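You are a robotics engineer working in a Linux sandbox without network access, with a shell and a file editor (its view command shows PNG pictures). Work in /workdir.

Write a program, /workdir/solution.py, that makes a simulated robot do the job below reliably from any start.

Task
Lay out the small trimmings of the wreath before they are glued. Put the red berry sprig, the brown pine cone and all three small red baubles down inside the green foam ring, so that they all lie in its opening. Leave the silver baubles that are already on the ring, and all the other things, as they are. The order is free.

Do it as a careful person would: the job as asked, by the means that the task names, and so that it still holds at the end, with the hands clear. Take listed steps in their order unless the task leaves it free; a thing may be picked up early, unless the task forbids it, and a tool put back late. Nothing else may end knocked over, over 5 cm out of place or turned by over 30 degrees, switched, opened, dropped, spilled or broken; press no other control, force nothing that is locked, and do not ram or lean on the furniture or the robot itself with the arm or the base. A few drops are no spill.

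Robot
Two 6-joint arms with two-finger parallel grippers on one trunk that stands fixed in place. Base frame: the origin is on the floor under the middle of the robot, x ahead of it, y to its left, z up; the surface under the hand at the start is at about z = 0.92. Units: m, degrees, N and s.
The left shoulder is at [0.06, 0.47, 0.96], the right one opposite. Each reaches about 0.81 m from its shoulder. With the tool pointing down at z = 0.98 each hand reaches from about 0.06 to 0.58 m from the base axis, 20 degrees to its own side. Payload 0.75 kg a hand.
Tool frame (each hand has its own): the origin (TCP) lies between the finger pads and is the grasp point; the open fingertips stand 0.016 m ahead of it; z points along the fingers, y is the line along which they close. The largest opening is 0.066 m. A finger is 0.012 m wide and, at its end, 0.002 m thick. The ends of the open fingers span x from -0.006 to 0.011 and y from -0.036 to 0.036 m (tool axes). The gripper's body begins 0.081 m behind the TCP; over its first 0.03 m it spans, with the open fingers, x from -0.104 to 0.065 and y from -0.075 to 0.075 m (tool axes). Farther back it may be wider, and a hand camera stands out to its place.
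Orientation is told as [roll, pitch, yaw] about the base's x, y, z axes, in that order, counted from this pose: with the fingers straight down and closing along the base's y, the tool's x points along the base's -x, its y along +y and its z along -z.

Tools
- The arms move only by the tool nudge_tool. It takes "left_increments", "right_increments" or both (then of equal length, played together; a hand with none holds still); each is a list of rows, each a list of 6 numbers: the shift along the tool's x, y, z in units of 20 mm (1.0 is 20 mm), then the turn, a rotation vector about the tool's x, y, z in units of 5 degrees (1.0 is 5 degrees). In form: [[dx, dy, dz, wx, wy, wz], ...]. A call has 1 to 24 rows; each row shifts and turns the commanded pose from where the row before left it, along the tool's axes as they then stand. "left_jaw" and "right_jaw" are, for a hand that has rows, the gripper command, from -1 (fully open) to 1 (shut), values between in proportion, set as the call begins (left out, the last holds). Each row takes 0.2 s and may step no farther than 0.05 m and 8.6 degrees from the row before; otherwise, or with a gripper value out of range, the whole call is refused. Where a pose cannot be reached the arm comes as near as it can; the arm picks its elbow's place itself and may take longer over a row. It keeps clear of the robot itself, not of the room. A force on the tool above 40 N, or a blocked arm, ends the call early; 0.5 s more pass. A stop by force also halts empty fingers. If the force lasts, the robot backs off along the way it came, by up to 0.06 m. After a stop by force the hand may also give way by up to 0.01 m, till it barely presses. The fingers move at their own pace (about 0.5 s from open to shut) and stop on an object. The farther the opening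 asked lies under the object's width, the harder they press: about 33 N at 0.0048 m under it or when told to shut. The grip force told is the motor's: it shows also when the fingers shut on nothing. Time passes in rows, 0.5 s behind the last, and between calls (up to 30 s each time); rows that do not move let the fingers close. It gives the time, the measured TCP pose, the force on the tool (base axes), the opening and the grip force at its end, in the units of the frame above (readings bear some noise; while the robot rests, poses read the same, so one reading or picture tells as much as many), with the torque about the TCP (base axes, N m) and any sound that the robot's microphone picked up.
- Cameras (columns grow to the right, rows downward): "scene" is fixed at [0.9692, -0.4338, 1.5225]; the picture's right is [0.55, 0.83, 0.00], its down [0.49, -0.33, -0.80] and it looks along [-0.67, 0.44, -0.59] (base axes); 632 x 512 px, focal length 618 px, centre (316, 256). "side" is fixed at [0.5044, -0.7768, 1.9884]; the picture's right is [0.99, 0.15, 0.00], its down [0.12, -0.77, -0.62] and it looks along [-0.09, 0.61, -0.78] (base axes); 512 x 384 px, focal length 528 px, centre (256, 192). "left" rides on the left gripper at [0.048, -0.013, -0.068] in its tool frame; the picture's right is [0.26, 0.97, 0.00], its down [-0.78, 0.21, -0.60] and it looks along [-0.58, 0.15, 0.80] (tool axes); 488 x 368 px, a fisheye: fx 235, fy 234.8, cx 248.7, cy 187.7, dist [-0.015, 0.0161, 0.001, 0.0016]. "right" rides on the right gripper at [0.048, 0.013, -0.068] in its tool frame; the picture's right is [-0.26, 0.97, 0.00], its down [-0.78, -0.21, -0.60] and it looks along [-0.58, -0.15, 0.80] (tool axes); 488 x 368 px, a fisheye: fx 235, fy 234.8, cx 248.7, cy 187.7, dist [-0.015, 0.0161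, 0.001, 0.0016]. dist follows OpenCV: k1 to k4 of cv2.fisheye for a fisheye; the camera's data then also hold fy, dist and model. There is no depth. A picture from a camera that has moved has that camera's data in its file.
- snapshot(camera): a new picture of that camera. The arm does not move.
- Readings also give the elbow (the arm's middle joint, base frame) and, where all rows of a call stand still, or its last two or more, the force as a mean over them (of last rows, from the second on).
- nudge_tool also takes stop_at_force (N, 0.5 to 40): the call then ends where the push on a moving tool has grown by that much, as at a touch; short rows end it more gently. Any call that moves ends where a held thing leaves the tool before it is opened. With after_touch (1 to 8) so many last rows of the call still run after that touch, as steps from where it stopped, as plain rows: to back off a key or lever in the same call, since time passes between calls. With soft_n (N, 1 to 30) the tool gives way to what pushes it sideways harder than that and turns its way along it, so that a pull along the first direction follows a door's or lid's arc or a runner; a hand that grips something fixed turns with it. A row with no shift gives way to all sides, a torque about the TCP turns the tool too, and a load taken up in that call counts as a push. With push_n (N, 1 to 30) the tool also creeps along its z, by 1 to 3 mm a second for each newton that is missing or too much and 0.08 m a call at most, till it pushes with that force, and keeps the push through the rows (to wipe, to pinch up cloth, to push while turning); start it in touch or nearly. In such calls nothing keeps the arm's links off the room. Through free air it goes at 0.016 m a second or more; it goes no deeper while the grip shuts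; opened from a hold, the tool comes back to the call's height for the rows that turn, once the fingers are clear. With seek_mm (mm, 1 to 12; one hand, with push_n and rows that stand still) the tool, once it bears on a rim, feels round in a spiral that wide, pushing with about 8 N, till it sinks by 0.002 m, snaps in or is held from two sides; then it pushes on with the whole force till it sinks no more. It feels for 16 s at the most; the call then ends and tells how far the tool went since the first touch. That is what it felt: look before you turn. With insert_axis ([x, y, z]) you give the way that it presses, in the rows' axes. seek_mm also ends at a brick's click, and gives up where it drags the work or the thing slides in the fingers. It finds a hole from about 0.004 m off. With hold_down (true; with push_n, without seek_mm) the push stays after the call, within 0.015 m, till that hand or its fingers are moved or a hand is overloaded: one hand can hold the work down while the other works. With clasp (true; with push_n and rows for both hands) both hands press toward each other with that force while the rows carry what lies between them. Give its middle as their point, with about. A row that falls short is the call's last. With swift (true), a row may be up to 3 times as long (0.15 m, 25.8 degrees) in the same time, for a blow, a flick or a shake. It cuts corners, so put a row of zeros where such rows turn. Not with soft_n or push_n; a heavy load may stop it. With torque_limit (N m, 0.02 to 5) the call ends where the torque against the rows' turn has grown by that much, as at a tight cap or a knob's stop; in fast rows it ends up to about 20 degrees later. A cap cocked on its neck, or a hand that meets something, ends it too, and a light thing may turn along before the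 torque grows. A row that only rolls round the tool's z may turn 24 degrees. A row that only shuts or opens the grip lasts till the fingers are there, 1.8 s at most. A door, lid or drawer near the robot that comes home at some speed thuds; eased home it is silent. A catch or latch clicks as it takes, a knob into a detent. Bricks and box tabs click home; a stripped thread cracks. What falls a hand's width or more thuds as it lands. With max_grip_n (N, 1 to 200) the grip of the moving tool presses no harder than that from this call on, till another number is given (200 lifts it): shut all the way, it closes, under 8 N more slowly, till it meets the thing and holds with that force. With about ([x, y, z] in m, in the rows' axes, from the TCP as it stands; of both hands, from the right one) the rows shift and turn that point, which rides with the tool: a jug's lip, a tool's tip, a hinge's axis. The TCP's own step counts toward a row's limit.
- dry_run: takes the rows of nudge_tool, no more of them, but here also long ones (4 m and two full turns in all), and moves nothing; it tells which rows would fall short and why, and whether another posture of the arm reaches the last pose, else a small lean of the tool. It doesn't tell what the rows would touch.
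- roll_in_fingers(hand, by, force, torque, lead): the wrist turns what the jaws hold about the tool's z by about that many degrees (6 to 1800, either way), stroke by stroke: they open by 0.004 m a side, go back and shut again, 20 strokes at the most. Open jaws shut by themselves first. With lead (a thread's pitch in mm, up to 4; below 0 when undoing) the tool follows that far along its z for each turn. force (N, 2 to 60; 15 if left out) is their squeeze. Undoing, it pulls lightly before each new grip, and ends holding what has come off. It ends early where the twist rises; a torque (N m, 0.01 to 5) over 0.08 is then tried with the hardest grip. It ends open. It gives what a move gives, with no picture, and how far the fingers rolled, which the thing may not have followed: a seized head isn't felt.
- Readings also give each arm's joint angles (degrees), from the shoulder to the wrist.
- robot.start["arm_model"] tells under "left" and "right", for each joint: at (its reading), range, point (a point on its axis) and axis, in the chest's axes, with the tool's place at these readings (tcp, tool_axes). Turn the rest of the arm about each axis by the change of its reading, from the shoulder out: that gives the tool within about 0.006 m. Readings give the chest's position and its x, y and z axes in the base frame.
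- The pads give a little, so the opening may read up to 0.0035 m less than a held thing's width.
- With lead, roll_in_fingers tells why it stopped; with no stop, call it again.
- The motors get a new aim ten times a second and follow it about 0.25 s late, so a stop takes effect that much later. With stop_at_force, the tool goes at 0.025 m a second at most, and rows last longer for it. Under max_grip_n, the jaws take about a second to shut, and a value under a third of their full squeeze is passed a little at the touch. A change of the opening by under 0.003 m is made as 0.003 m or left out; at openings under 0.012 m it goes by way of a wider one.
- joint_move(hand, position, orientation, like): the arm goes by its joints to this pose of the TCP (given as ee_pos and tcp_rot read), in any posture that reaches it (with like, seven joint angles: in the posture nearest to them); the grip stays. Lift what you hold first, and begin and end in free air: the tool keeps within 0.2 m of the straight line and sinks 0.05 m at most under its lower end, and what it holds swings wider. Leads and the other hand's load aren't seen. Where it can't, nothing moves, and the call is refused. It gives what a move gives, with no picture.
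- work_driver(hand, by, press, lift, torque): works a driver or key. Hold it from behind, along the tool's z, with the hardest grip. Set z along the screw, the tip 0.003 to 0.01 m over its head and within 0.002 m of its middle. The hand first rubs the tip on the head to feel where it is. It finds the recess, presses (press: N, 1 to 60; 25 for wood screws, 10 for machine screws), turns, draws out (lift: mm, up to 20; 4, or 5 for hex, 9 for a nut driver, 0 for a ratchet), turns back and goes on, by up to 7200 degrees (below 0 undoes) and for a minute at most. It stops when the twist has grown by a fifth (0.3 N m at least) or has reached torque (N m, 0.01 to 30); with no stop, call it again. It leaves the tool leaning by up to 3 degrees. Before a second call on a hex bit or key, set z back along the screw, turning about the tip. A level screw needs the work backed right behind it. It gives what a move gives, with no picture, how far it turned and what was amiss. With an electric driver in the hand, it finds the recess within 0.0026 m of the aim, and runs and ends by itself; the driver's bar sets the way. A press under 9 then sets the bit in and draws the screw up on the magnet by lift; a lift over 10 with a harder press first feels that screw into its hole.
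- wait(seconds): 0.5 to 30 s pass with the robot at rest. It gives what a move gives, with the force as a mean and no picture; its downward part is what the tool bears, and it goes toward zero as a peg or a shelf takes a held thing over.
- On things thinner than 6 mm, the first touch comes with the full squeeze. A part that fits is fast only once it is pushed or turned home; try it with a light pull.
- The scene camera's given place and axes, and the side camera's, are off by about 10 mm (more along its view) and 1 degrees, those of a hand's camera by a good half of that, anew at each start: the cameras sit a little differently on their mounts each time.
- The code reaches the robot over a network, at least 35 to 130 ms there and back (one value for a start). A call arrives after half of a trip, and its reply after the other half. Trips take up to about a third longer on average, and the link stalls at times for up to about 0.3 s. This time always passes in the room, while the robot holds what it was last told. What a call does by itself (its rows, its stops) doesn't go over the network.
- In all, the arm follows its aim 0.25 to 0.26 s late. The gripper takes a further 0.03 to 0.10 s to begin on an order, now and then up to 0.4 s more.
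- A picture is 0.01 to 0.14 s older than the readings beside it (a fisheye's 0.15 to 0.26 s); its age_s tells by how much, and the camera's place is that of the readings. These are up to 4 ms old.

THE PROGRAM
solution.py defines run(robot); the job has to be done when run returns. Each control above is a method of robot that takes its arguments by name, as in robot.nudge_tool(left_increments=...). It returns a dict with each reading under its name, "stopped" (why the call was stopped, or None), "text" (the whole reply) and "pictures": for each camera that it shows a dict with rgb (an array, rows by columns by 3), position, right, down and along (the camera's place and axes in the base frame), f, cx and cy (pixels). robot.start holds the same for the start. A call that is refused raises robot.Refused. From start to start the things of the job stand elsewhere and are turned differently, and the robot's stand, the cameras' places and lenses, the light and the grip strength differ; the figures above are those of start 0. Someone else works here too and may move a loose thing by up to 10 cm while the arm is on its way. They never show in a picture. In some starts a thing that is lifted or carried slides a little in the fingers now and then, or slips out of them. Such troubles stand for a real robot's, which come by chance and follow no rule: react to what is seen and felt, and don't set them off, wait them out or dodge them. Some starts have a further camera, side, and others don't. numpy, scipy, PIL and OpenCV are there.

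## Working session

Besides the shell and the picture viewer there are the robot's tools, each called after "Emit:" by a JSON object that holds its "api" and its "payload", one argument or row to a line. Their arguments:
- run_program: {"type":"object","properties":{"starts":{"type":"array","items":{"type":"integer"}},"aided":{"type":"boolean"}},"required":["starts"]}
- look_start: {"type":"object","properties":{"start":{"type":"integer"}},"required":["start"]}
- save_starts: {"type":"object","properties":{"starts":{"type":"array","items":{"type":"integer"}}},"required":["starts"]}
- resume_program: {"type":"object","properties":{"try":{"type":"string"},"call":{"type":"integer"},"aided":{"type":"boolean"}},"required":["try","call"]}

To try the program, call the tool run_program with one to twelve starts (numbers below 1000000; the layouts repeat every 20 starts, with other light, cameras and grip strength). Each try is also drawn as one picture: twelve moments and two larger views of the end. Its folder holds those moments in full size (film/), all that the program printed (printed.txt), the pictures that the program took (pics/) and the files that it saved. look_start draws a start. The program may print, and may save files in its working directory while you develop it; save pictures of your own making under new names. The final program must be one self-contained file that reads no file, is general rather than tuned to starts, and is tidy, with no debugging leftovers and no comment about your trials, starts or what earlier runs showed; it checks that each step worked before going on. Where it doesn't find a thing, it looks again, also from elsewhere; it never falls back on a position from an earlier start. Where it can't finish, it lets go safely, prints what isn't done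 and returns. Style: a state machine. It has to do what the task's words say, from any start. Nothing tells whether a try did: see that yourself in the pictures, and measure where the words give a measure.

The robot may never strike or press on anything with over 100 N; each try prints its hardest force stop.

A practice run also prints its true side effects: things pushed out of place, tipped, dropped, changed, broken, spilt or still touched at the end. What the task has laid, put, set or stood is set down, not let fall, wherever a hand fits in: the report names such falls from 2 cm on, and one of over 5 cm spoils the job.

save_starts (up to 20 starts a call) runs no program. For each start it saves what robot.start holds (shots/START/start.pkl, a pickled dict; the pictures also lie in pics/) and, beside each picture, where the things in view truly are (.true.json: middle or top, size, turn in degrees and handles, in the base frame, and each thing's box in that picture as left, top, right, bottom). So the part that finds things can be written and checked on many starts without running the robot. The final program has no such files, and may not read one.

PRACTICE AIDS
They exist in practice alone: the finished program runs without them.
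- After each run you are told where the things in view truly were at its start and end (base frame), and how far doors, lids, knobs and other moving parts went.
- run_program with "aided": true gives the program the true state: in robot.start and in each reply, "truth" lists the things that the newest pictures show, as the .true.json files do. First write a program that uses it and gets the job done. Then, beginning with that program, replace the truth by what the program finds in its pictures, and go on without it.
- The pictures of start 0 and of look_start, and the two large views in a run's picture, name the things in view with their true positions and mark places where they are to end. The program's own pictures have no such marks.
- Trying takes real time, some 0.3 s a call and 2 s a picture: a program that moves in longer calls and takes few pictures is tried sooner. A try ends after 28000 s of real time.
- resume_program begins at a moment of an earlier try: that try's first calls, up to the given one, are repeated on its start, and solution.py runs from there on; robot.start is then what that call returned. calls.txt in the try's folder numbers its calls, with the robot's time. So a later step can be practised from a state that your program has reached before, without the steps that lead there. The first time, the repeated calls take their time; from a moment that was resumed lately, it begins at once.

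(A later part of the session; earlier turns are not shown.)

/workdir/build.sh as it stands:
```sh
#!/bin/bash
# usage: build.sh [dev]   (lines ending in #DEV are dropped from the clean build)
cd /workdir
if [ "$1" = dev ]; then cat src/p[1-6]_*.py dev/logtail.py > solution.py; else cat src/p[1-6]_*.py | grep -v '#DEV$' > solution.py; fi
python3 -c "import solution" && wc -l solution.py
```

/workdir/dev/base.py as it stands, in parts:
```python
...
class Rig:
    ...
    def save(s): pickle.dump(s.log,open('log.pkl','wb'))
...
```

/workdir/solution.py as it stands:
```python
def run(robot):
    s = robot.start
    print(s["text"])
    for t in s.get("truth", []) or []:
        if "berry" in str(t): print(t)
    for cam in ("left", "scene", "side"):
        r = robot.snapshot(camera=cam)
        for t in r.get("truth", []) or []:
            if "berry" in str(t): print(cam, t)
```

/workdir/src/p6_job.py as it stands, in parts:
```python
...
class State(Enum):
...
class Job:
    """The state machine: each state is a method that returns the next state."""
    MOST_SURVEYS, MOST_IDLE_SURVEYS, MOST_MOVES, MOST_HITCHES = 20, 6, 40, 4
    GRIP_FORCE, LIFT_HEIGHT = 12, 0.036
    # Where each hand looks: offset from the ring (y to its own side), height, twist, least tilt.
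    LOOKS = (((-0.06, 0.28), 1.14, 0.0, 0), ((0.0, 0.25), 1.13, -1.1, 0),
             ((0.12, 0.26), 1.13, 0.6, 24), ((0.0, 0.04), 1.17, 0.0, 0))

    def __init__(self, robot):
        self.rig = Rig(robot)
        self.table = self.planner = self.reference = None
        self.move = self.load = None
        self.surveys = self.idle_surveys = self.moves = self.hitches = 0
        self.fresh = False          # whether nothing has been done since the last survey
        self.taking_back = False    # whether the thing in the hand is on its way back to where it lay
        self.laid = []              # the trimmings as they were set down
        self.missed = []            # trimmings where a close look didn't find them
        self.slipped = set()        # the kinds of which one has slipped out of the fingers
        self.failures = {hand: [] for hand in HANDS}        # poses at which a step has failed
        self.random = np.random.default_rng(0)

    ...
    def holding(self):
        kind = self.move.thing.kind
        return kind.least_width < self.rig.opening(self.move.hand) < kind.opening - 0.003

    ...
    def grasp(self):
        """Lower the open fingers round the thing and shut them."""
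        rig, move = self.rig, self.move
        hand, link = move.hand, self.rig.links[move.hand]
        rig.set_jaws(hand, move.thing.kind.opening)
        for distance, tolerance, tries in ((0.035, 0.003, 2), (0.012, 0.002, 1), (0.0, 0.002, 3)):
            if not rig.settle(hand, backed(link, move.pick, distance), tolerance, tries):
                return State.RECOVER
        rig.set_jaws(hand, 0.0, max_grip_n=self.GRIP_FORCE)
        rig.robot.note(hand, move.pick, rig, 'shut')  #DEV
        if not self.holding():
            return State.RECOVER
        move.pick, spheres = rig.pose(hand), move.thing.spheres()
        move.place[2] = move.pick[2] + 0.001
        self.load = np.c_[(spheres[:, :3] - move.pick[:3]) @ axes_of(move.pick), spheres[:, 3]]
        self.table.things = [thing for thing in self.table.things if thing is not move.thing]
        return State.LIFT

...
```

```bash
cd /workdir && cp dev/clean_v1.py solution.py && ls runs/018_start740/pics; python3 - <<'E'
from PIL import Image
import glob
f=sorted(glob.glob('runs/018_start740/pics/*_left.png'))[-1]
im=Image.open(f).crop((140,40,380,260)).resize((960,880),Image.LANCZOS); im.save('dev/a.png')
E
grep -h -A12 "berry sprig" runs/01[0-7]*/debug.txt | grep shut | cut -c1-120 | awk '{print $(NF-1)}' | sort -n | tr '\n' ' '
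```

```text
107_left.json
107_left.png
108_scene.json
108_scene.png
109_side.json
109_side.png
0.0 0.0 24.4 24.4 24.6 24.6 24.7 24.7 24.8 24.8 24.8 24.8 24.8 24.8 24.9 25.0 25.0 25.0 25.0 25.1 25.1 25.2 25.2 25.2 25.3 25.4 25.4 25.4 25.4 25.5 25.5 25.5 25.6 33.8 38.2 
```

View /workdir/dev/a.png

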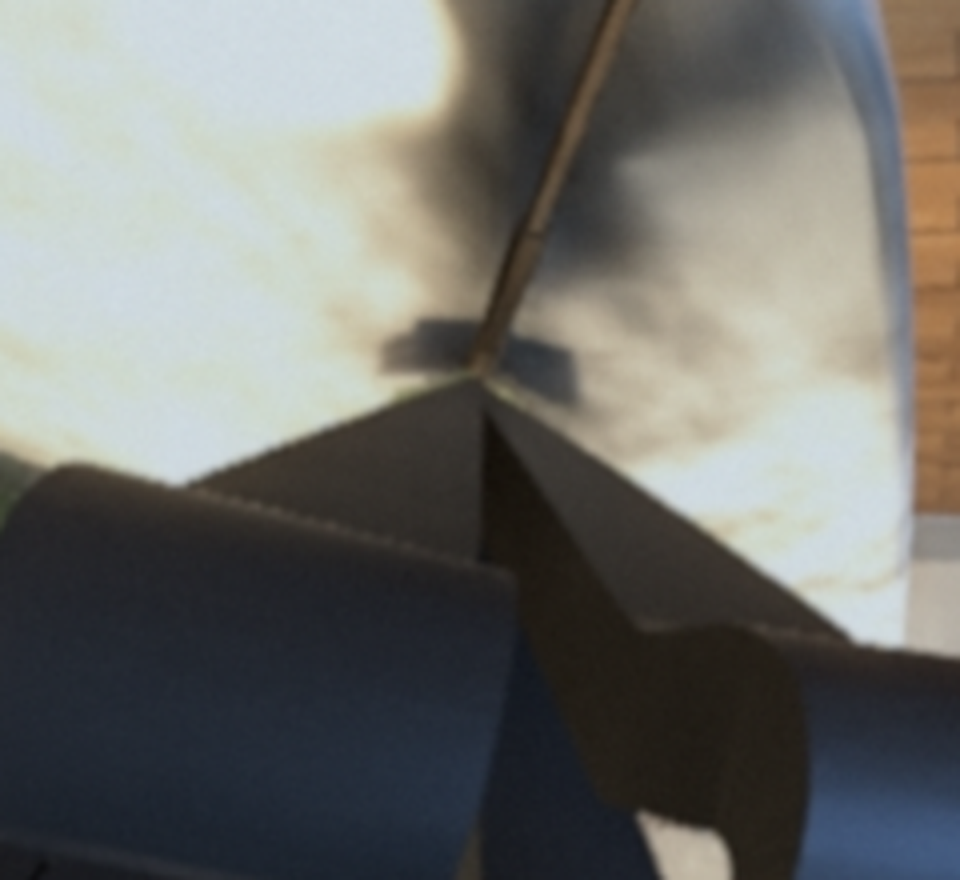

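```bash
cd /workdir && python3 - <<'E'
import glob,re
for f in sorted(glob.glob('runs/01[0-7]*/debug.txt')):
    L=open(f).read().split('\n'); cur=None
    for l in L:
        if '->' in l and 'grip' in l: cur=l.strip() if 'sprig' in l else None
        if cur and l.strip().startswith('shut'):
            print(f[5:18], re.search(r'^\w+',cur).group(), re.search(r'grip \[.*?\]',cur).group(), l.strip()[5:])
E
sed -n 1,260p src/p4_planner.py
```

```text
011_start14/d left grip [26.  0.]   err   0.8   0.2   4.9 lag   3  -2  -9 lead -1.9 F  4 z   3 s 32 w 0.0 18N
011_start14/d left grip [26.  0.]   err  -0.1   1.0   8.4 lag   2  -3 -10 lead -1.9 F 22 z  -3 s 25 w 0.0 6N
011_start14/d left grip [26.  0.]   err  -0.3   0.7   5.3 lag   3  -2   8 lead -0.1 F 17 z   0 s 26 w 25.0 11N
011_start17/d left grip [32.  0.]   err  -0.5  -0.6  -2.7 lag   0  -1   2 lead  0.0 F  4 z   3 s 99 w 25.1 11N
011_start18/d left grip [19.  0.]   err   0.3   0.7  -1.7 lag   0   1  -3 lead -0.6 F  8 z   5 s 99 w 25.6 10N
011_start5/de left grip [ 11. 180.]   err  -0.0   1.1  -1.4 lag   3   1   4 lead  0.3 F  0 z   0 s 99 w 25.2 11N
011_start6/de left grip [26.  0.]   err  -0.5  -0.4  -2.4 lag  -1   0  -2 lead  0.1 F  4 z   4 s 99 w 24.6 10N
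011_start7/de left grip [ 19. 180.]   err  -0.9  -1.2  -2.2 lag   0   2  -3 lead -0.4 F  3 z   2 s 99 w 25.4 10N
013_start21/d left grip [19.  0.]   err  -0.5   1.2  -1.7 lag  -1  -0  -3 lead -0.1 F  6 z   5 s 99 w 25.0 10N
013_start22/d left grip [26.  0.]   err  -0.1   0.7  -2.4 lag   2   2  -5 lead -1.0 F  3 z   3 s 99 w 25.5 10N
013_start24/d left grip [19.  0.]   err   1.1   1.5  -2.1 lag   0   0  -5 lead -0.9 F  4 z   4 s 99 w 24.7 10N
013_start26/d left grip [11.  0.]   err  -2.0  -1.2  -4.0 lag   1   1  -2 lead -0.3 F  4 z   0 s 99 w 25.0 10N
013_start29/d left grip [19.  0.]   err   0.0  -1.9  -1.0 lag  -2  -1  -4 lead -0.2 F  7 z   6 s 99 w 25.4 10N
013_start34/d left grip [32.  0.]   err  -1.3   0.4  -1.8 lag  -2  -0  -5 lead -0.3 F  5 z   5 s 99 w 24.8 10N
014_start20/d left grip [26.  0.]   err  -1.9  -2.2  -1.2 lag   1   2  -4 lead -0.6 F  4 z   4 s 99 w 24.8 10N
014_start23/d left grip [19.  0.]   err   0.3  -0.6  -2.1 lag  -1   2  -5 lead -0.6 F  6 z   6 s 99 w 25.2 10N
014_start27/d left grip [26.  0.]   err  -0.5  -1.9  -2.4 lag   0   1  -2 lead -0.2 F  4 z   4 s 99 w 25.5 13N
014_start30/d left grip [ 26. 180.]   err  -0.4   0.9  -0.0 lag   0   1   8 lead  1.0 F 18 z   2 s 92 w 25.2 10N
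014_start31/d left grip [ 11. 180.]   err   0.7   0.3  -2.2 lag  -0  -1  -4 lead -0.9 F 10 z   8 s 99 w 24.9 10N
014_start32/d left grip [19.  0.]   err   0.4  -0.1  -0.7 lag  -0   2  -4 lead -0.6 F  7 z   6 s 99 w 24.7 10N
014_start33/d left grip [0. 0.]   err  -0.6   0.3   0.1 lag  -2   2  10 lead  1.8 F  9 z  -0 s 99 w 24.8 11N
014_start33/d left grip [11.  0.]   err   0.0   0.8  -1.8 lag  -2   4  -1 lead  0.2 F 10 z   6 s 94 w 25.3 10N
014_start35/d left grip [19.  0.]   err  -0.4   1.7  -2.4 lag   0  -1  -1 lead -0.1 F  4 z   4 s 99 w 24.4 10N
014_start36/d left grip [19.  0.]   err   0.6  -0.4   0.2 lag  -0   1  -4 lead -0.5 F  4 z   3 s 99 w 25.4 10N
014_start38/d left grip [ 19. 180.]   err   0.7   0.8  -2.4 lag  -0   2  -3 lead -0.3 F  4 z   4 s 99 w 24.8 12N
014_start39/d left grip [ 11. 180.]   err  -1.2  -0.2  -2.4 lag  -2  -1  -0 lead  0.1 F  4 z   4 s 99 w 25.4 10N
015_start20/d left grip [19.  0.]   err   0.3  -0.6  -1.6 lag  -0   1  -5 lead -0.7 F  9 z   6 s 99 w 24.8 10N
015_start21/d left grip [11.  0.]   err  -0.4   1.2  -2.5 lag  -0   0  -1 lead -0.1 F 11 z   8 s 99 w 25.0 10N
015_start22/d left grip [19.  0.]   err  -0.1   1.9  -1.3 lag   2   1  -7 lead -0.9 F  3 z   3 s 99 w 25.5 9N
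015_start25/d left grip [19.  0.]   err   0.2  -0.8  -2.2 lag   1   2  -2 lead -0.5 F  7 z   1 s 99 w 24.6 10N
015_start34/d left grip [32.  0.]   err  -1.0  -1.1  -2.8 lag  -1   0  -4 lead -0.2 F  5 z   4 s 99 w 24.8 10N
017_start658/ left grip [26.  0.]   err  -0.5  -1.4  -2.6 lag  -1   2  -2 lead  0.1 F  4 z   4 s 99 w 25.1 10N
017_start740/ left grip [19.  0.]   err  -1.4  -1.1  -2.1 lag   0   1  -5 lead -0.7 F  8 z   7 s 99 w 24.4 12N


# ---------------------------------------------------------------------------- planning

HAND_BOXES = np.array([[[-0.020, -0.076, -0.100], [0.025, 0.076, -0.070]],      # finger rail
                       [[0.025, -0.030, -0.095], [0.057, 0.030, -0.066]],       # camera
                       [[-0.104, -0.030, -0.135], [0.065, 0.030, -0.081]],      # body
                       [[-0.036, -0.036, -0.235], [0.036, 0.036, -0.081]]])     # wrist
ARM_RADIUS = 0.038
LEAST_SPARE, EASY_SPARE = 0.012, 0.024      # reach left over at the limit, and where the arm moves freely
TIP_CLEARANCE = 0.003
RELEASE_GAP = 0.014
YAWS = np.radians(np.arange(0, 360, 15))
GRIPS = np.radians([(0, 0)] + [(tilt, spin) for tilt in (11, 19, 26, 32, 38, 44)
                               for spin in (0, 15, -15, 30, -30, 60, -60, 90, -90, 180)
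                               if abs(np.sin(np.radians(tilt)) * np.sin(np.radians(spin))) < 0.23])


def box_distance(a, b, c):
    """Signed distance to a box from the signed distances to its three pairs of faces."""
    outside = np.sqrt(np.maximum(a, 0) ** 2 + np.maximum(b, 0) ** 2 + np.maximum(c, 0) ** 2)
    return outside + np.minimum(np.maximum(np.maximum(a, b), c), 0)


def hand_gaps(positions, axes, opening, spheres, boxes):
    """Distance between the hand at each of its poses and each of the spheres."""
    local = (spheres[:, :3] - positions[:, None]).astype(np.float32) @ axes.astype(np.float32)
    x, y, z = np.moveaxis(local, -1, 0).copy()
    depth, across = np.clip(TIP_Z - z, 0, 0.064), np.abs(y) - float(opening) / 2
    gaps = box_distance(0.94 * (np.abs(x - float(PAD[0])) - 0.006 - 0.36 * depth),
                        np.maximum(-across, 0.93 * (across - 0.002 - 0.41 * depth)),
                        np.maximum(z - TIP_Z, -0.072 - z))
    for low, high in boxes.tolist():
        gaps = np.minimum(gaps, box_distance(*(np.maximum(a - value, value - b)
                                               for value, a, b in zip((x, y, z), low, high))))
    return gaps - spheres[:, 3]


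def hand_gap(positions, axes, opening, spheres, boxes=HAND_BOXES):
    return hand_gaps(positions, axes, opening, spheres, boxes).min(1, initial=1.0)


def arm_gap(link, positions, axes, spheres):
    elbow, wrist = link.joints(positions, axes)
    gaps = []
    for end in (wrist, link.shoulder):
        way, offset = (end - elbow)[:, None], spheres[:, :3] - elbow[:, None]
        share = np.clip((offset * way).sum(-1) / (way ** 2).sum(-1), 0, 1)
        gaps.append(norm(offset - share[..., None] * way) - spheres[:, 3] - ARM_RADIUS)
    return np.minimum(*gaps).min(1, initial=1.0)


def sphere_gap(bodies, spheres):
    """Least distance between the spheres and each body, itself a set of spheres."""
    (x, y, z), gaps = np.moveaxis(bodies[..., :3], -1, 0).copy(), np.ones(bodies.shape[:-1])
    for a, b, c, radius in spheres:
        gaps = np.minimum(gaps, np.sqrt((x - a) ** 2 + (y - b) ** 2 + (z - c) ** 2) - radius)
    return (gaps - bodies[..., 3]).min(-1, initial=1.0)


def near(spheres, positions, distance):
    """The spheres that come within that level distance of any of the positions."""
    cells = np.unique(np.round(positions[:, :2] / 0.02), axis=0) * 0.02
    return spheres[norm(spheres[:, None, :2] - cells).min(1, initial=1.0) < distance + spheres[:, 3] + 0.015]


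def tightness(gap, ample=0.03):
    """The cost of a gap: none when ample, and rising steeply toward a touch."""
    return np.maximum(1 - gap / ample, 0) ** 2 + 1.5 * np.maximum(1 - 2.2 * gap / ample, 0) ** 2


def holding_pose(link, kind, points, yaws, grips):
    """Poses that hold a thing of this kind at the points, with the fingertips off the table."""
    shape = np.broadcast_shapes(points.shape[:-1], np.shape(yaws), grips.shape[:-1])
    poses = np.zeros(shape + (6,))
    poses[..., 3:5] = grips[..., :1] * heading(yaws - grips[..., 1])[..., :2]
    poses[..., 5] = yaws
    axes = axes_of(poses)
    tips = np.array([corner for side in (-1, 1) for corner in finger_corners(kind.opening, side)[:4]])
    position = points - axes @ PAD
    sunk = TABLE_Z + TIP_CLEARANCE - position[..., 2] - (axes[..., 2, :] @ tips.T).min(-1)
    poses[..., :3] = position + axes[..., 2] * (np.maximum(sunk, 0) / axes[..., 2, 2])[..., None]
    bearing = link.bearing(poses[..., :3] - link.hand * axes[..., 2])
    poses[..., 5] = bearing + wrap(yaws - bearing)
    return poses


def shifted(link, poses, axes, shift):
    """The poses shifted, and drawn toward the shoulder so that a stretched arm stretches no farther."""
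    spare = np.clip(link.spare(poses[..., :3], axes), 0.005, EASY_SPARE)
    position = link.pull_in(poses[..., :3] + shift, axes, spare)
    return np.concatenate([position, np.broadcast_to(poses[..., 3:], position.shape)], -1)


def raised(link, poses, height):
    return shifted(link, poses, axes_of(poses), np.multiply.outer(height, UP))


def backed(link, poses, distance):
    """The poses drawn back along the fingers."""
    axes = axes_of(poses)
    return shifted(link, poses, axes, -distance * axes[..., 2])


def look_pose(link, point, height, twist=0.0, least_tilt=0.0):
    """The most upright pose at that height from which the hand's camera sees the point well."""
    bearing = link.bearing(point)
    for tilt in np.radians(np.arange(least_tilt, 41, 2)):
        pose = np.r_[0, 0, 0, tilt * heading(bearing)[:2], bearing + twist]
        axes = axes_of(pose)
        camera, sight = axes @ [0.048, 0, -0.068], axes @ [-0.21, 0, 0.98]
        pose[:3] = point + sight * (height + camera[2] - point[2]) / sight[2] - camera
        within = link.pull_in(pose[:3], axes, 0.03)
        if np.allclose(within, pose[:3]):
            break
    return np.r_[within, pose[3:]]


def posture_cost(link, poses):
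    """The cost of reaching far, leaning and rolling; infinite where the arm can't take the pose."""
    axes = axes_of(poses)
    spare, bend = link.spare(poses[..., :3], axes), link.bend(poses[..., :3], axes)
    roll = np.abs(poses[..., 5] - link.bearing(poses[..., :3] - link.hand * axes[..., 2]))
    body_height = poses[..., 2] + np.minimum(*(axes[..., 2, :] @ [x, 0, -0.081] for x in (-0.104, 0.065))) - TABLE_Z
    cost = (0.25 * tightness(spare, 0.04) + 0.15 * norm(poses[..., 3:5]) ** 2 + 0.01 * roll ** 2
            + 2.5 * axes[..., 2, 1] ** 2 + tightness(body_height))
    possible = (spare > LEAST_SPARE) & (spare < 0.4) & (roll < np.radians(140)) & (bend < np.radians(105))
    return np.where(possible, cost, np.inf)


def lie(kind, points, yaws):
    """The spheres of things of this kind at the points."""
    body = np.array(kind.body)
    centres = points[..., None, :] + body[:, :1] * heading(yaws)[..., None, :] + body[:, 2:3] * UP
    return np.concatenate([centres, np.broadcast_to(body[:, 3:], centres.shape[:-1] + (1,))], -1)


@dataclass
class Move:
    """One hand takes a thing at the pick pose and sets it down at a point, turned to a yaw."""
    thing: Trimming
    hand: str
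    grip: int
    way: int                # 1 where the thing's x points against the hand's yaw
    pick: np.ndarray
    place: np.ndarray
    point: np.ndarray
    yaw: float
    cost: float
    before: "Move" = None   # the other hand's move that first brings the thing within reach


class Options:
    """All the moves that are open to one thing."""

    def __init__(self, moves):
        self.moves, self.relief = moves, 0.0
        if moves:
            self.kind = moves[0].thing.kind
            self.places, points, yaws, self.own_costs = (np.array([getattr(move, name) for move in moves])
                                                         for name in ("place", "point", "yaw", "cost"))
            self.axes, self.bodies = axes_of(self.places), lie(self.kind, points, yaws)

    def crowding(self, bodies, moves=slice(None)):
        """What bodies that are already laid add to the moves' costs: shape (moves, bodies)."""
        spheres = bodies.reshape(-1, 4)
        by_hand = hand_gaps(self.places[moves, :3], self.axes[moves], self.kind.width + RELEASE_GAP, spheres,
                            HAND_BOXES[1:2])
        own = self.bodies[moves][:, :, None]
        by_body = (norm(own[..., :3] - spheres[:, :3]) - own[..., 3] - spheres[:, 3]).min(1)
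        return sum(tightness(gaps.reshape(len(gaps), len(bodies), -1).min(2, initial=1.0), ample)
                   for gaps, ample in ((by_hand, 0.022), (by_body, 0.02)))

    def costs(self, laid):
        """The moves' costs among the spheres of the things already laid."""
        if not self.moves:
            return np.zeros(0)
        return self.own_costs + (self.crowding(laid[None])[:, 0] if len(laid) else 0)


class Planner:
    """Chooses grips, places and paths that keep the hand clear of all that is on the table."""
    EXTRA_COST = 0.3        # of handling a thing once more
    BATCH = 4000            # poses that are checked at once

    def __init__(self, links, table, failures, most_cost):
        self.links, self.table, self.failures, self.most_cost = links, table, failures, most_cost
        self.ring_costs = {}
        self.random = np.random.default_rng(0)
        cells = FINE.xy[::8, ::8].reshape(-1, 2)
        from_ring = norm(cells - table.ring.centre[:2])
        self.ring_cells = cells[from_ring < table.ring.radius - 0.045]
        cells = FINE.xy[::10, ::10][table.inland[::10, ::10] > 0.03]
        shared = np.max([norm(cells - link.shoulder[:2]) - link.reach for link in links.values()], 0) < 0.11
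        self.relay_cells = cells[shared & (norm(cells - table.ring.centre[:2]) > table.ring.radius + 0.05)]

    def pose_cost(self, hand, poses, opening, others, backing=False):
        """The cost of coming down to these poses and of leaving them."""
        flat = poses.reshape(-1, 6)
        return np.concatenate([self._batch_cost(hand, flat[first:first + self.BATCH], opening, others, backing)
                               for first in range(0, len(flat), self.BATCH)]).reshape(poses.shape[:-1])

    def _batch_cost(self, hand, poses, opening, others, backing):
        link, table = self.links[hand], self.table
        cost = posture_cost(link, poses)
        possible = cost < 1.0
        cost[~possible] = np.inf
        if not possible.any():
            return cost
        poses = poses[possible]
        axes, gaps, rough = axes_of(poses), np.ones(len(poses)), np.ones(len(poses))
        low = near(np.vstack([table.ring.spheres(), others]), poses, 0.12)
        clutter = near(table.clutter, poses, 0.07)
        ways = [(raised, height) for height in (0.0, 0.025, 0.05, 0.08)]
        for way, distance in ways + [(backed, distance) for distance in (0.025, 0.05, 0.08) if backing]:
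            positions = way(link, poses, distance)[:, :3]
            gaps = np.minimum(gaps, hand_gap(positions, axes, opening, table.globes))
            if distance < (0.06 if way is backed else 0.01):
                gaps = np.minimum(gaps, arm_gap(link, positions, axes, table.globes))
                gaps = np.minimum(gaps, hand_gap(positions, axes, opening, low, HAND_BOXES[1:3]) + 0.003)
                rough = np.minimum(rough, hand_gap(positions, axes, opening, clutter, HAND_BOXES[1:3]))
        cost[possible] += tightness(gaps) + 0.3 * np.clip(1 - rough / 0.02, 0, 2)
        for failed in self.failures[hand]:
            cost[possible] += 0.2 * np.exp(-norm((poses - failed) / [0.025, 0.025, 0.025, 0.3, 0.3, 0.6]) ** 2)
        return cost

    def picks(self, hand, thing, others):
        """The best pose and its cost for each grip and each way round: shapes (grips, 2, ...)."""
        kind = thing.kind
        twists = np.linspace(-kind.twist, kind.twist, 25 if kind is BAUBLE else 7)
        yaws = thing.yaw + np.array([[0], [np.pi]]) + twists
        poses = holding_pose(self.links[hand], kind, thing.centre, yaws, GRIPS[:, None, None])
        cost = self.pose_cost(hand, poses, kind.opening, others, backing=True)
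        if kind is not BAUBLE:
            cost += 0.2 * (twists / kind.twist) ** 2
        if kind is SPRIG:
            cost += 25 * axes_of(poses)[..., 2, 1] ** 2
        best = cost.argmin(-1)[..., None]
        return np.take_along_axis(poses, best[..., None], 2)[:, :, 0], np.take_along_axis(cost, best, 2)[:, :, 0]

    def spots(self, hand, kind, cells, opening, others, backing=False):
        """The points at the cells, and the costs of holding a thing there: shape (cells, yaws, grips, 2)."""
        points = np.c_[cells, np.full(len(cells), TABLE_Z + kind.height)]
        poses = holding_pose(self.links[hand], kind, points[:, None, None], YAWS[:, None], GRIPS)
        bodies = lie(kind, points[:, None], YAWS)
        fit = tightness(sphere_gap(bodies, np.vstack([self.table.fixtures, others])), 0.025)
        fit += tightness(sphere_gap(bodies + [0, 0, 0.04, 0], self.table.globes), 0.015)
        fit = np.stack([fit, np.roll(fit, len(YAWS) // 2, 1)], -1)
        return points, self.pose_cost(hand, poses, opening, others, backing)[..., None] + fit[:, :, None]

    def ring_spots(self, hand, kind):
        if (hand, kind) not in self.ring_costs:
            self.ring_costs[hand, kind] = self.spots(hand, kind, self.ring_cells, kind.width + RELEASE_GAP, NO_SPHERES)
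        return self.ring_costs[hand, kind]

    def moves(self, hand, thing, picks, spots, count=400):
        """The cheapest moves, one for each spot and yaw."""
        (pick_poses, pick_costs), (points, costs) = picks, spots
        total = np.moveaxis(costs + pick_costs, -1, 2)[:, :, :1 if thing.kind is BAUBLE else 2]
        best = total.min(-1)
```

```bash
cd /workdir && sed -n 108,128p runs/016_start740/calls.txt | tr '\n' ';'; echo; sed -n 144,166p runs/016_start740/calls.txt | tr '\n' ';'; echo; sed -n 183,228p runs/016_start740/calls.txt | tr '\n' ';'; echo; sed -n 260,400p src/p4_planner.py
```

```text
108 268.4 s nudge_tool;109 268.5 s snapshot;110 296.4 s nudge_tool;111 300.2 s nudge_tool;112 300.3 s snapshot;113 300.5 s snapshot;114 304.7 s nudge_tool;115 304.8 s snapshot;116 307.6 s nudge_tool;117 309.4 s nudge_tool;118 311.4 s nudge_tool;119 313.0 s nudge_tool;120 316.6 s nudge_tool;121 318.4 s nudge_tool;122 320.8 s nudge_tool;123 323.0 s nudge_tool;124 327.2 s nudge_tool;125 327.3 s snapshot;126 327.4 s snapshot;127 330.8 s nudge_tool;128 330.9 s snapshot;
144 369.7 s nudge_tool;145 369.8 s snapshot;146 398.3 s nudge_tool;147 402.4 s nudge_tool;148 402.4 s snapshot;149 402.8 s snapshot;150 406.9 s nudge_tool;151 407.0 s snapshot;152 410.2 s nudge_tool;153 412.0 s nudge_tool;154 413.6 s nudge_tool;155 415.4 s nudge_tool;156 417.0 s nudge_tool;157 420.4 s nudge_tool;158 422.2 s nudge_tool;159 424.6 s nudge_tool;160 427.2 s nudge_tool;161 431.4 s nudge_tool;162 431.5 s snapshot;163 431.6 s snapshot;164 435.1 s nudge_tool;165 435.1 s snapshot;166 439.4 s nudge_tool;
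183 500.5 s nudge_tool;184 504.0 s nudge_tool;185 507.4 s nudge_tool;186 507.4 s snapshot;187 507.7 s snapshot;188 512.4 s nudge_tool;189 512.5 s snapshot;190 515.0 s nudge_tool;191 516.6 s nudge_tool;192 518.6 s nudge_tool;193 520.2 s nudge_tool;194 522.6 s nudge_tool;195 524.4 s nudge_tool;196 524.4 s snapshot;197 529.7 s nudge_tool;198 531.7 s nudge_tool;199 533.3 s nudge_tool;200 534.9 s nudge_tool;201 537.6 s nudge_tool;202 540.0 s nudge_tool;203 542.2 s nudge_tool;204 545.0 s nudge_tool;205 545.1 s snapshot;206 551.6 s nudge_tool;207 556.4 s nudge_tool;208 556.4 s snapshot;209 556.7 s snapshot;210 561.1 s nudge_tool;211 561.2 s snapshot;212 564.3 s nudge_tool;213 566.1 s nudge_tool;214 568.1 s nudge_tool;215 569.7 s nudge_tool;216 572.3 s nudge_tool;217 574.1 s nudge_tool;218 574.2 s snapshot;219 578.7 s nudge_tool;220 583.1 s nudge_tool;221 585.1 s nudge_tool;222 587.1 s nudge_tool;223 588.7 s nudge_tool;224 590.3 s nudge_tool;225 591.9 s nudge_tool;226 594.1 s nudge_tool;227 596.5 s nudge_tool;228 599.1 s nudge_tool;
        best = total.min(-1)
        order = np.argsort(best + 0.2 * self.random.random(best.shape), axis=None)[:count]
        (cells, yaws, ways), grips = np.unravel_index(order, best.shape), total.argmin(-1).ravel()[order]
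        places = holding_pose(self.links[hand], thing.kind, points[cells], YAWS[yaws], GRIPS[grips])
        return [Move(thing, hand, grip, way, pick_poses[grip, way], place, points[cell],
                     YAWS[yaw] + way * np.pi, best[cell, yaw, way])
                for cell, yaw, way, grip, place in zip(cells, yaws, ways, grips, places)
                if best[cell, yaw, way] < self.most_cost]

    def relayed_moves(self, thing, giver, taker, picks, others):
        """The taker's moves into the ring, each after the giver's move to a spot that both reach."""
        kind = thing.kind
        points, costs = self.spots(giver, kind, self.relay_cells, kind.width + RELEASE_GAP, others)
        room = np.minimum(sphere_gap(lie(kind, points[:, None], YAWS), np.vstack([self.table.clutter, others])),
                          FINE.look_up(self.table.inland, points)[:, None] - kind.height)
        costs += tightness(room, 0.07 if kind is CONE else 0.05)[..., None, None]
        handovers = self.moves(giver, thing, picks, (points, costs))
        if not handovers:
            return []
        taking = self.spots(taker, kind, self.relay_cells, kind.opening, others, backing=True)[1]
        if kind is BAUBLE:
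            taking[:] = taking.min(1, keepdims=True)
        both = []
        for move in handovers:
            cell, yaw = norm(points - move.point).argmin(), int(round(move.yaw / YAWS[1]))
            both.append(move.cost + np.stack([taking[cell, (yaw + way * len(YAWS) // 2) % len(YAWS), :, way]
                                              for way in (0, 1)], -1))
        costs, best = np.min(both, 0) + self.EXTRA_COST * (1.3 + 4 * thing.handled), np.argmin(both, 0)
        moves = self.moves(taker, thing, (picks[0], costs), self.ring_spots(taker, kind))
        for move in moves:
            move.before = handovers[best[move.grip, move.way]]
        return moves

    def options(self, thing, pending):
        """The thing's moves into the ring, and how much easier they get once its neighbours are gone."""
        others, laid = self.table.obstacles(without=[thing]), self.table.spheres(without=[thing, *pending])
        picks = {hand: self.picks(hand, thing, others) for hand in HANDS}
        options = Options([move for hand in HANDS
                           for move in self.moves(hand, thing, picks[hand], self.ring_spots(hand, thing.kind))])
        if thing not in pending:
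            return options
        if options.costs(laid).min(initial=np.inf) > self.EXTRA_COST and len(self.relay_cells):
            giver, taker = sorted(HANDS, key=lambda hand: picks[hand][1].min())
            options = Options(options.moves + self.relayed_moves(thing, giver, taker, picks[giver], others))
        if options.moves:
            best = options.moves[options.costs(laid).argmin()]
            best = best.before or best
            alone = self.picks(best.hand, thing, laid)[1]
            options.relief = picks[best.hand][1][best.grip, best.way] - min(alone[best.grip, best.way], 9)
            if thing.kind is not BAUBLE:
                options.relief += tightness(sphere_gap(thing.spheres(), others), 0.02)
        return options

    def layout(self, leaders, jobs, laid):
        """The total cost and the first move of the best layout found; the leaders go before the jobs.

        For each of some orders, every job in turn takes its best move, given those of the others."""
        alone = {job: job.costs(laid) for job in leaders + jobs}
        best_total, best_move = np.inf, None

        @cache
        def crowding(job, other, choice, other_first):
            if other_first:
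                return job.crowding(other.bodies[[choice]])[:, 0]
            return other.crowding(job.bodies, [choice])[0]

        for _ in range(20 * len(jobs)):
            earliest, *later = (jobs[index] for index in self.random.permutation(len(jobs)))
            order, choices = [*leaders, earliest, *later], {}
            own = {job: alone[job] - (job.relief if job in later else 0) for job in order}
            for scatter in (1.5, 0.0, 0.0):
                total = 3 * earliest.relief
                for rank in self.random.permutation(len(order)):
                    job = order[rank]
                    shared = sum(crowding(job, other, choice, order.index(other) < rank)
                                 for other, choice in choices.items() if other is not job)
                    costs = own[job] + own[job] ** 2 + shared
                    choices[job] = (costs + shared + job.places[:, :2] @ self.random.normal(0, scatter, 2)).argmin()
                    total += costs[choices[job]]
            first = order[0].moves[choices[order[0]]]
            if total < best_total and first.cost < self.most_cost:
                best_total, best_move = total, first
        return best_total, best_move

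    def next_move(self, pending):
        """The next move for the things still to be laid, or None; it may shift one that is in their way."""
        jobs = [options for options in (self.options(thing, pending) for thing in pending) if options.moves]
        best_total, best_move = self.layout([], jobs, self.table.spheres(without=pending))
        for thing in self.table.things:
            if thing not in pending and best_total > 2 * self.EXTRA_COST:
                shift = self.options(thing, pending)
                if shift.moves:
                    total, move = self.layout([shift], jobs, self.table.spheres(without=[thing, *pending]))
                    total += self.EXTRA_COST * (1 + thing.handled)
                    if total < best_total:
                        best_total, best_move = total, move
        return best_move and (best_move.before or best_move)

    def follow(self, move, turned):
        """Fit the pick pose to where the thing lies now; returns whether it is still about as good."""
        thing, others = move.thing, self.table.obstacles(without=[move.thing])
        pick = holding_pose(self.links[move.hand], thing.kind, thing.centre, move.pick[5] + turned, GRIPS[move.grip])
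        cost = self.pose_cost(move.hand, pick, thing.kind.opening, others, backing=True)
        move.pick = pick
        return cost < move.cost + 0.25

    def route(self, hand, start, goal, margin, load=NO_SPHERES, least_lift=0.0):
        """Poses that lead from the start to above the goal, as low as the margin allows.

        The load is the thing in the hand, as spheres in the tool frame; it is kept over the table."""
        link, table = self.links[hand], self.table
        share, lifts = np.linspace(0, 1, 21)[:, None], np.arange(least_lift, 0.2, 0.008)
        aside = np.r_[np.cross(UP, goal[:3] - start[:3]), 0, 0, 0]
        first, last = (min(link.spare(pose[:3], axes_of(pose)), EASY_SPARE) for pose in (start, goal))
        spares = np.linspace(first, last, len(share))
        best_cost, best_path = np.inf, None
        for bow in (0.0, 0.15, -0.15, 0.3, -0.3) + ((0.5, -0.5, 0.7, -0.7) if len(load) else ()):
            line = start + share * (goal - start) + bow * 4 * share * (1 - share) * aside
            line[:, :3] = link.pull_in(line[:, :3], axes_of(line), spares)
            poses = np.array([raised(link, line, lift) for lift in lifts]).reshape(-1, 6)
            positions, axes = poses[:, :3], axes_of(poses)
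            spheres = near(np.vstack([table.fixtures, table.spheres(), table.clutter]), poses, 0.14)
            bodies = np.concatenate([positions[:, None] + load[:, :3] @ np.swapaxes(axes, 1, 2),
                                     np.broadcast_to(load[:, 3:], (len(poses), len(load), 1))], -1)
            opening = 2 * load[0, 3] if len(load) else FULL_OPENING
            gaps = np.min([hand_gap(positions, axes, opening, spheres), sphere_gap(bodies, spheres),
                           arm_gap(link, positions, axes, table.globes)], 0).reshape(len(lifts), -1)
            gaps = np.minimum.accumulate(gaps[::-1])[::-1]
            needed = lifts[(gaps >= np.minimum(margin, gaps[-1])).argmax(0)]
            apart = norm(line[:, None, :2] - line[:, :2])
            needed = (needed - 0.8 * np.maximum(apart - norm(np.diff(line[:, :2], axis=0)).max(), 0)).max(1)
            path = raised(link, line, needed)
            cost = needed.mean() + 0.03 * abs(bow) + 5 * max(margin - gaps[-1].min(), 0)
            if len(load):
                cost += 0.5 * needed.max() + 0.15 * (FINE.look_up(table.inland, path) < 0.03).mean()
            if cost < best_cost:
                best_cost, best_path = cost, path
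        return best_path
```

```bash
cd /workdir && cat > solution.py <<'E'
import numpy as np
from scipy.spatial.transform import Rotation
def axes(r): return Rotation.from_euler('xyz', r["left_tcp_rot"], degrees=True).as_matrix() @ np.diag([-1,1,-1])
def show(tag, r): print(tag, r["left_ee_pos"], r["left_tcp_rot"], r["left_ft_force"], r["left_grip_width"], r["stopped"] if "stopped" in r else "")
def run(robot):
    r = robot.start; show("start", r)
    r = robot.snapshot(camera="left")
    print([t for t in r["truth"] if "berry" in t["name"]])
    for k in range(8):
        row = list(np.array([0,0,-0.0015]) @ axes(r) / 0.02) + [0,0,0]
        r = robot.nudge_tool(left_increments=[row, [0]*6, [0]*6, [0]*6]); show("down %.1f" % (1.5*(k+1)), r)
        if r["left_ft_force"][2] > 14: break
    robot.snapshot(camera="left")
    r = robot.nudge_tool(left_increments=[[0]*6]*3, left_jaw=1, max_grip_n=12); show("shut", r)
    r = robot.snapshot(camera="left")
    print([t for t in r["truth"] if "berry" in t["name"]])
E
```

```text
(no output)
```

Emit:
{"api": "resume_program", "payload": {
  "try": "016_start740",
  "call": 119,
  "aided": true
}}

```text
start 740: the program crashed; ended at 313 s after 1 calls; force stops 0; side effects: none; picture: runs/019_start740/film.png
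truly, at the start (base frame, m): berry pick middle [0.444, 0.296, 0.932], turned 141.0 degrees; foam wreath ring middle [0.497, 0.008, 0.936], turned 90.0 degrees; wired pine cone middle [0.46, -0.301, 0.942], turned 130.0 degrees; small matt bauble middle [0.37, -0.21, 0.941], turned 90.0 degrees; small matt bauble middle [0.4, 0.21, 0.941], turned 90.0 degrees; small matt bauble middle [0.535, -0.285, 0.941], turned 8.0 degrees; large matt bauble middle [0.408, -0.071, 0.982], turned -6.0 degrees; large matt bauble middle [0.596, 0.128, 0.995], turned 51.0 degrees; large matt bauble middle [0.441, -0.451, 0.978], turned 90.0 degrees; hooked medium shiny bauble middle [0.644, -0.116, 0.958], turned -168.0 degrees; medium matt bauble middle [0.55, -0.451, 0.97], turned 74.0 degrees; hot glue stick middle [0.592, 0.232, 0.923], turned -85.0 degrees; hot glue stick middle [0.579, 0.274, 0.923], turned -92.0 degrees; hot glue stick middle [0.616, 0.218, 0.923], turned -84.0 degrees; large shiny bauble middle [0.441, -0.56, 0.978], turned -155.0 degrees
truly, at the end (base frame, m): berry pick middle [0.453, 0.286, 0.932], turned 146.0 degrees; foam wreath ring middle [0.497, 0.008, 0.936], turned 90.0 degrees; wired pine cone middle [0.46, -0.301, 0.942], turned 130.0 degrees; small matt bauble middle [0.577, 0.012, 0.941], turned 106.0 degrees; small matt bauble middle [0.517, 0.061, 0.941], turned 135.0 degrees; small matt bauble middle [0.535, -0.285, 0.941], turned 8.0 degrees; hot glue stick middle [0.579, 0.274, 0.923], turned -92.0 degrees; hot glue stick middle [0.592, 0.232, 0.923], turned -85.0 degrees; hot glue stick middle [0.616, 0.218, 0.923], turned -84.0 degrees; large matt bauble middle [0.596, 0.128, 0.995], turned 51.0 degrees; large matt bauble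 middle [0.441, -0.451, 0.978], turned 90.0 degrees; large shiny bauble middle [0.441, -0.56, 0.978], turned -155.0 degrees; large matt bauble middle [0.408, -0.071, 0.982], turned -6.0 degrees; tube lid middle [0.832, 0.253, 0.939], turned 79.0 degrees; small glitter bauble middle [0.827, 0.213, 0.937], turned -12.0 degrees; small matt bauble middle [0.822, 0.174, 0.94], turned -13.0 degrees
start [0.4544, 0.2859, 0.9433] [-1.1, -18.3, -32.7] [3.0, -0.2, 7.0] 0.05 None
[{'name': 'berry pick', 'centre': [0.453, 0.286, 0.932], 'size': [0.13, 0.039, 0.024], 'yaw': 146.0, 'tilt': 0, 'foot_top_z': [0.92, 0.944]}]
Traceback (most recent call last):
  File "solution.py", line 10, in run
    row = list(np.array([0,0,-0.0015]) @ axes(r) / 0.02) + [0,0,0]
                                         ~~~~^^^
  File "solution.py", line 3, in axes
    def axes(r): return Rotation.from_euler('xyz', r["left_tcp_rot"], degrees=True).as_matrix() @ np.diag([-1,1,-1])
                                                   ~^^^^^^^^^^^^^^^^
KeyError: 'left_tcp_rot'
```

```bash
cd /workdir && python3 - <<'E'
s=open('solution.py').read()
s=s.replace('''    r = robot.snapshot(camera="left")
    print([t for t in r["truth"] if "berry" in t["name"]])
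    for k''','''    robot.snapshot(camera="left")
    for k''')
open('solution.py','w').write(s)
E
```

```text
(no output)
```

Emit:
{"api": "resume_program", "payload": {
  "try": "016_start740",
  "call": 119,
  "aided": true
}}

```text
start 740: the program ran to its end; ended at 323 s after 9 calls; force stops 0; side effects: pick red is still touched; picture: runs/020_start740/film.png
truly, at the start (base frame, m): berry pick middle [0.444, 0.296, 0.932], turned 141.0 degrees; foam wreath ring middle [0.497, 0.008, 0.936], turned 90.0 degrees; wired pine cone middle [0.46, -0.301, 0.942], turned 130.0 degrees; small matt bauble middle [0.37, -0.21, 0.941], turned 90.0 degrees; small matt bauble middle [0.4, 0.21, 0.941], turned 90.0 degrees; small matt bauble middle [0.535, -0.285, 0.941], turned 8.0 degrees; large matt bauble middle [0.408, -0.071, 0.982], turned -6.0 degrees; large matt bauble middle [0.596, 0.128, 0.995], turned 51.0 degrees; large matt bauble middle [0.441, -0.451, 0.978], turned 90.0 degrees; hooked medium shiny bauble middle [0.644, -0.116, 0.958], turned -168.0 degrees; medium matt bauble middle [0.55, -0.451, 0.97], turned 74.0 degrees; hot glue stick middle [0.592, 0.232, 0.923], turned -85.0 degrees; hot glue stick middle [0.579, 0.274, 0.923], turned -92.0 degrees; hot glue stick middle [0.616, 0.218, 0.923], turned -84.0 degrees; large shiny bauble middle [0.441, -0.56, 0.978], turned -155.0 degrees
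truly, at the end (base frame, m): berry pick middle [0.45, 0.276, 0.932], turned 157.0 degrees; foam wreath ring middle [0.497, 0.008, 0.936], turned 90.0 degrees; wired pine cone middle [0.46, -0.301, 0.942], turned 130.0 degrees; small matt bauble middle [0.577, 0.012, 0.941], turned 106.0 degrees; small matt bauble middle [0.517, 0.061, 0.941], turned 135.0 degrees; small matt bauble middle [0.535, -0.285, 0.941], turned 8.0 degrees; hot glue stick middle [0.579, 0.274, 0.923], turned -92.0 degrees; hot glue stick middle [0.592, 0.232, 0.923], turned -85.0 degrees; hot glue stick middle [0.616, 0.218, 0.923], turned -84.0 degrees; large matt bauble middle [0.596, 0.128, 0.995], turned 51.0 degrees; large matt bauble middle [0.441, -0.451, 0.978], turned 90.0 degrees; large shiny bauble middle [0.441, -0.56, 0.978], turned -155.0 degrees; large matt bauble middle [0.408, -0.071, 0.982], turned -6.0 degrees; small glitter bauble middle [0.827, 0.213, 0.937], turned -12.0 degrees; tube lid middle [0.832, 0.253, 0.939], turned 79.0 degrees; small matt bauble middle [0.822, 0.174, 0.94], turned -13.0 degrees
start [0.4544, 0.2859, 0.9433] [-1.1, -18.3, -32.7] [3.0, -0.2, 7.0] 0.05 None
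down 1.5 [0.4542, 0.2858, 0.9415] [-1.1, -18.3, -32.7] [2.9, 0.0, 6.5] 0.05 None
down 3.0 [0.4544, 0.2856, 0.9402] [-1.2, -18.2, -32.7] [2.7, -1.2, 7.0] 0.05 None
down 4.5 [0.4534, 0.2861, 0.9382] [-1.2, -18.1, -32.6] [1.0, 1.2, 5.8] 0.05 None
down 6.0 [0.4536, 0.2862, 0.9375] [-1.2, -18.2, -32.6] [1.0, 0.4, 9.0] 0.05 None
down 7.5 [0.4538, 0.2862, 0.9374] [-1.2, -18.3, -32.6] [5.2, -0.6, 14.4] 0.05 None
shut [0.4508, 0.2798, 0.9372] [-1.6, -18.5, -33.1] [3.0, -4.6, 13.4] 0.0244 None
[{'name': 'berry pick', 'centre': [0.45, 0.276, 0.932], 'size': [0.13, 0.039, 0.024], 'yaw': 157.0, 'tilt': 0, 'foot_top_z': [0.92, 0.944]}]
```

```bash
cd /workdir && python3 - <<'E'
p='src/p6_job.py'; s=open(p).read()
def rep(a,b):
    global s
    assert s.count(a)==1,a
    s=s.replace(a,b)
rep('''    GRIP_FORCE, LIFT_HEIGHT = 12, 0.036
''','''    GRIP_FORCE, LIFT_HEIGHT = 12, 0.036
    SPRIG_DEPTHS = (0.0, 0.003, 0.005)      # under the planned pose, by the number of empty grasps
''')
rep('''        self.surveys = self.idle_surveys = self.moves = self.hitches = 0
''','''        self.surveys = self.idle_surveys = self.moves = self.hitches = self.sprig_misses = 0
''')
rep('''        """Lower the open fingers round the thing and shut them."""
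        rig, move = self.rig, self.move
        hand, link = move.hand, self.rig.links[move.hand]
''','''        """Lower the open fingers round the thing and shut them.

        The sprig's leaves lie flat, so fingers that have shut on nothing go deeper the next time."""
        rig, move, flat = self.rig, self.move, self.move.thing.kind is SPRIG
        hand, link = move.hand, self.rig.links[move.hand]
        if flat:
            move.pick[2] -= self.SPRIG_DEPTHS[min(self.sprig_misses, len(self.SPRIG_DEPTHS) - 1)]
''')
rep('''        if not self.holding():
            return State.RECOVER
        move.pick, spheres''','''        if not self.holding():
            self.sprig_misses += flat
            return State.RECOVER
        move.pick, spheres''')
open(p,'w').write(s)
E
./build.sh dev && cat >> solution.py <<'E'

Job.SPRIG_DEPTHS = tuple(d - 0.005 for d in Job.SPRIG_DEPTHS)   # emulated height error
E
tail -50 solution.py | head -60
```

```text
1718 solution.py
        rig, hand, kind = self.rig, self.move.hand, self.move.thing.kind
        self.failures[hand].append(self.move.pick)
        rig.set_jaws(hand, max(rig.opening(hand), kind.width + RELEASE_GAP))
        self.withdraw(hand)
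        return State.SURVEY

    def finish(self):
        """Take the hands clear and say how the job stands."""
        self.park()
        things = [] if self.table is None else self.table.things
        done = [thing.kind for thing in things if thing not in self.pending()]
        missing = [f"{kind.count - done.count(kind)} x {kind.name}" for kind in KINDS if done.count(kind) < kind.count]
        if missing:
            print("Not done; not laid inside the ring:", ", ".join(missing))
        else:
            print("Done: all five trimmings lie inside the ring.")
        for kind in self.slipped:
            print(f"A {kind.name} left the fingers on the way.")


def run(robot):
    Job(robot).run()


import pickle as _pickle, traceback as _tb
class _Log:
    def __init__(s, robot):
        s._r = robot; s.start = robot.start; s.Refused = robot.Refused; s.log = [('start', None, robot.start, None)]; s.tag = ''
        s.f = open('debug.txt', 'w')
    def say(s, *a):
        print(*a, file=s.f, flush=True)
    def note(s, hand, pose, rig, what='try'):
        e = rig.pose(hand) - pose; link = rig.links[hand]; read = read_tool(rig.reply, hand)
        F = np.array(rig.reply[hand + '_ft_force'])
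        s.say('      %-6s err %5.1f %5.1f %5.1f' % (what, *(e[:3] * 1000)), 'lag %3.0f %3.0f %3.0f' % tuple((rig.commands[hand][0] - read[0]) * 1000),
              'lead %4.1f' % np.degrees(link.elevation(*rig.commands[hand]) - link.elevation(*read)), 'F %2.0f z %3.0f' % (norm(F), F[2]),
              's %.0f' % min(99, 1000 * rig.spare(hand)), 'w %.1f %.0fN' % (rig.opening(hand) * 1000, rig.reply[hand + '_finger_force']), (rig.reply['stopped'] or '')[:60])
    def __getattr__(s, name):
        def call(**k):
            r = getattr(s._r, name)(**k); s.log.append((name + ':' + s.tag, k, r, None))
            if r.get('stopped'): s.say('   STOP', r['time_s'], r['stopped'])
            return r
        return call
_run = run
def run(robot):
    r = _Log(robot)
    try: _run(r)
    finally: _pickle.dump(r.log, open('log.pkl', 'wb'))

Job.SPRIG_DEPTHS = tuple(d - 0.005 for d in Job.SPRIG_DEPTHS)   # emulated height error
```

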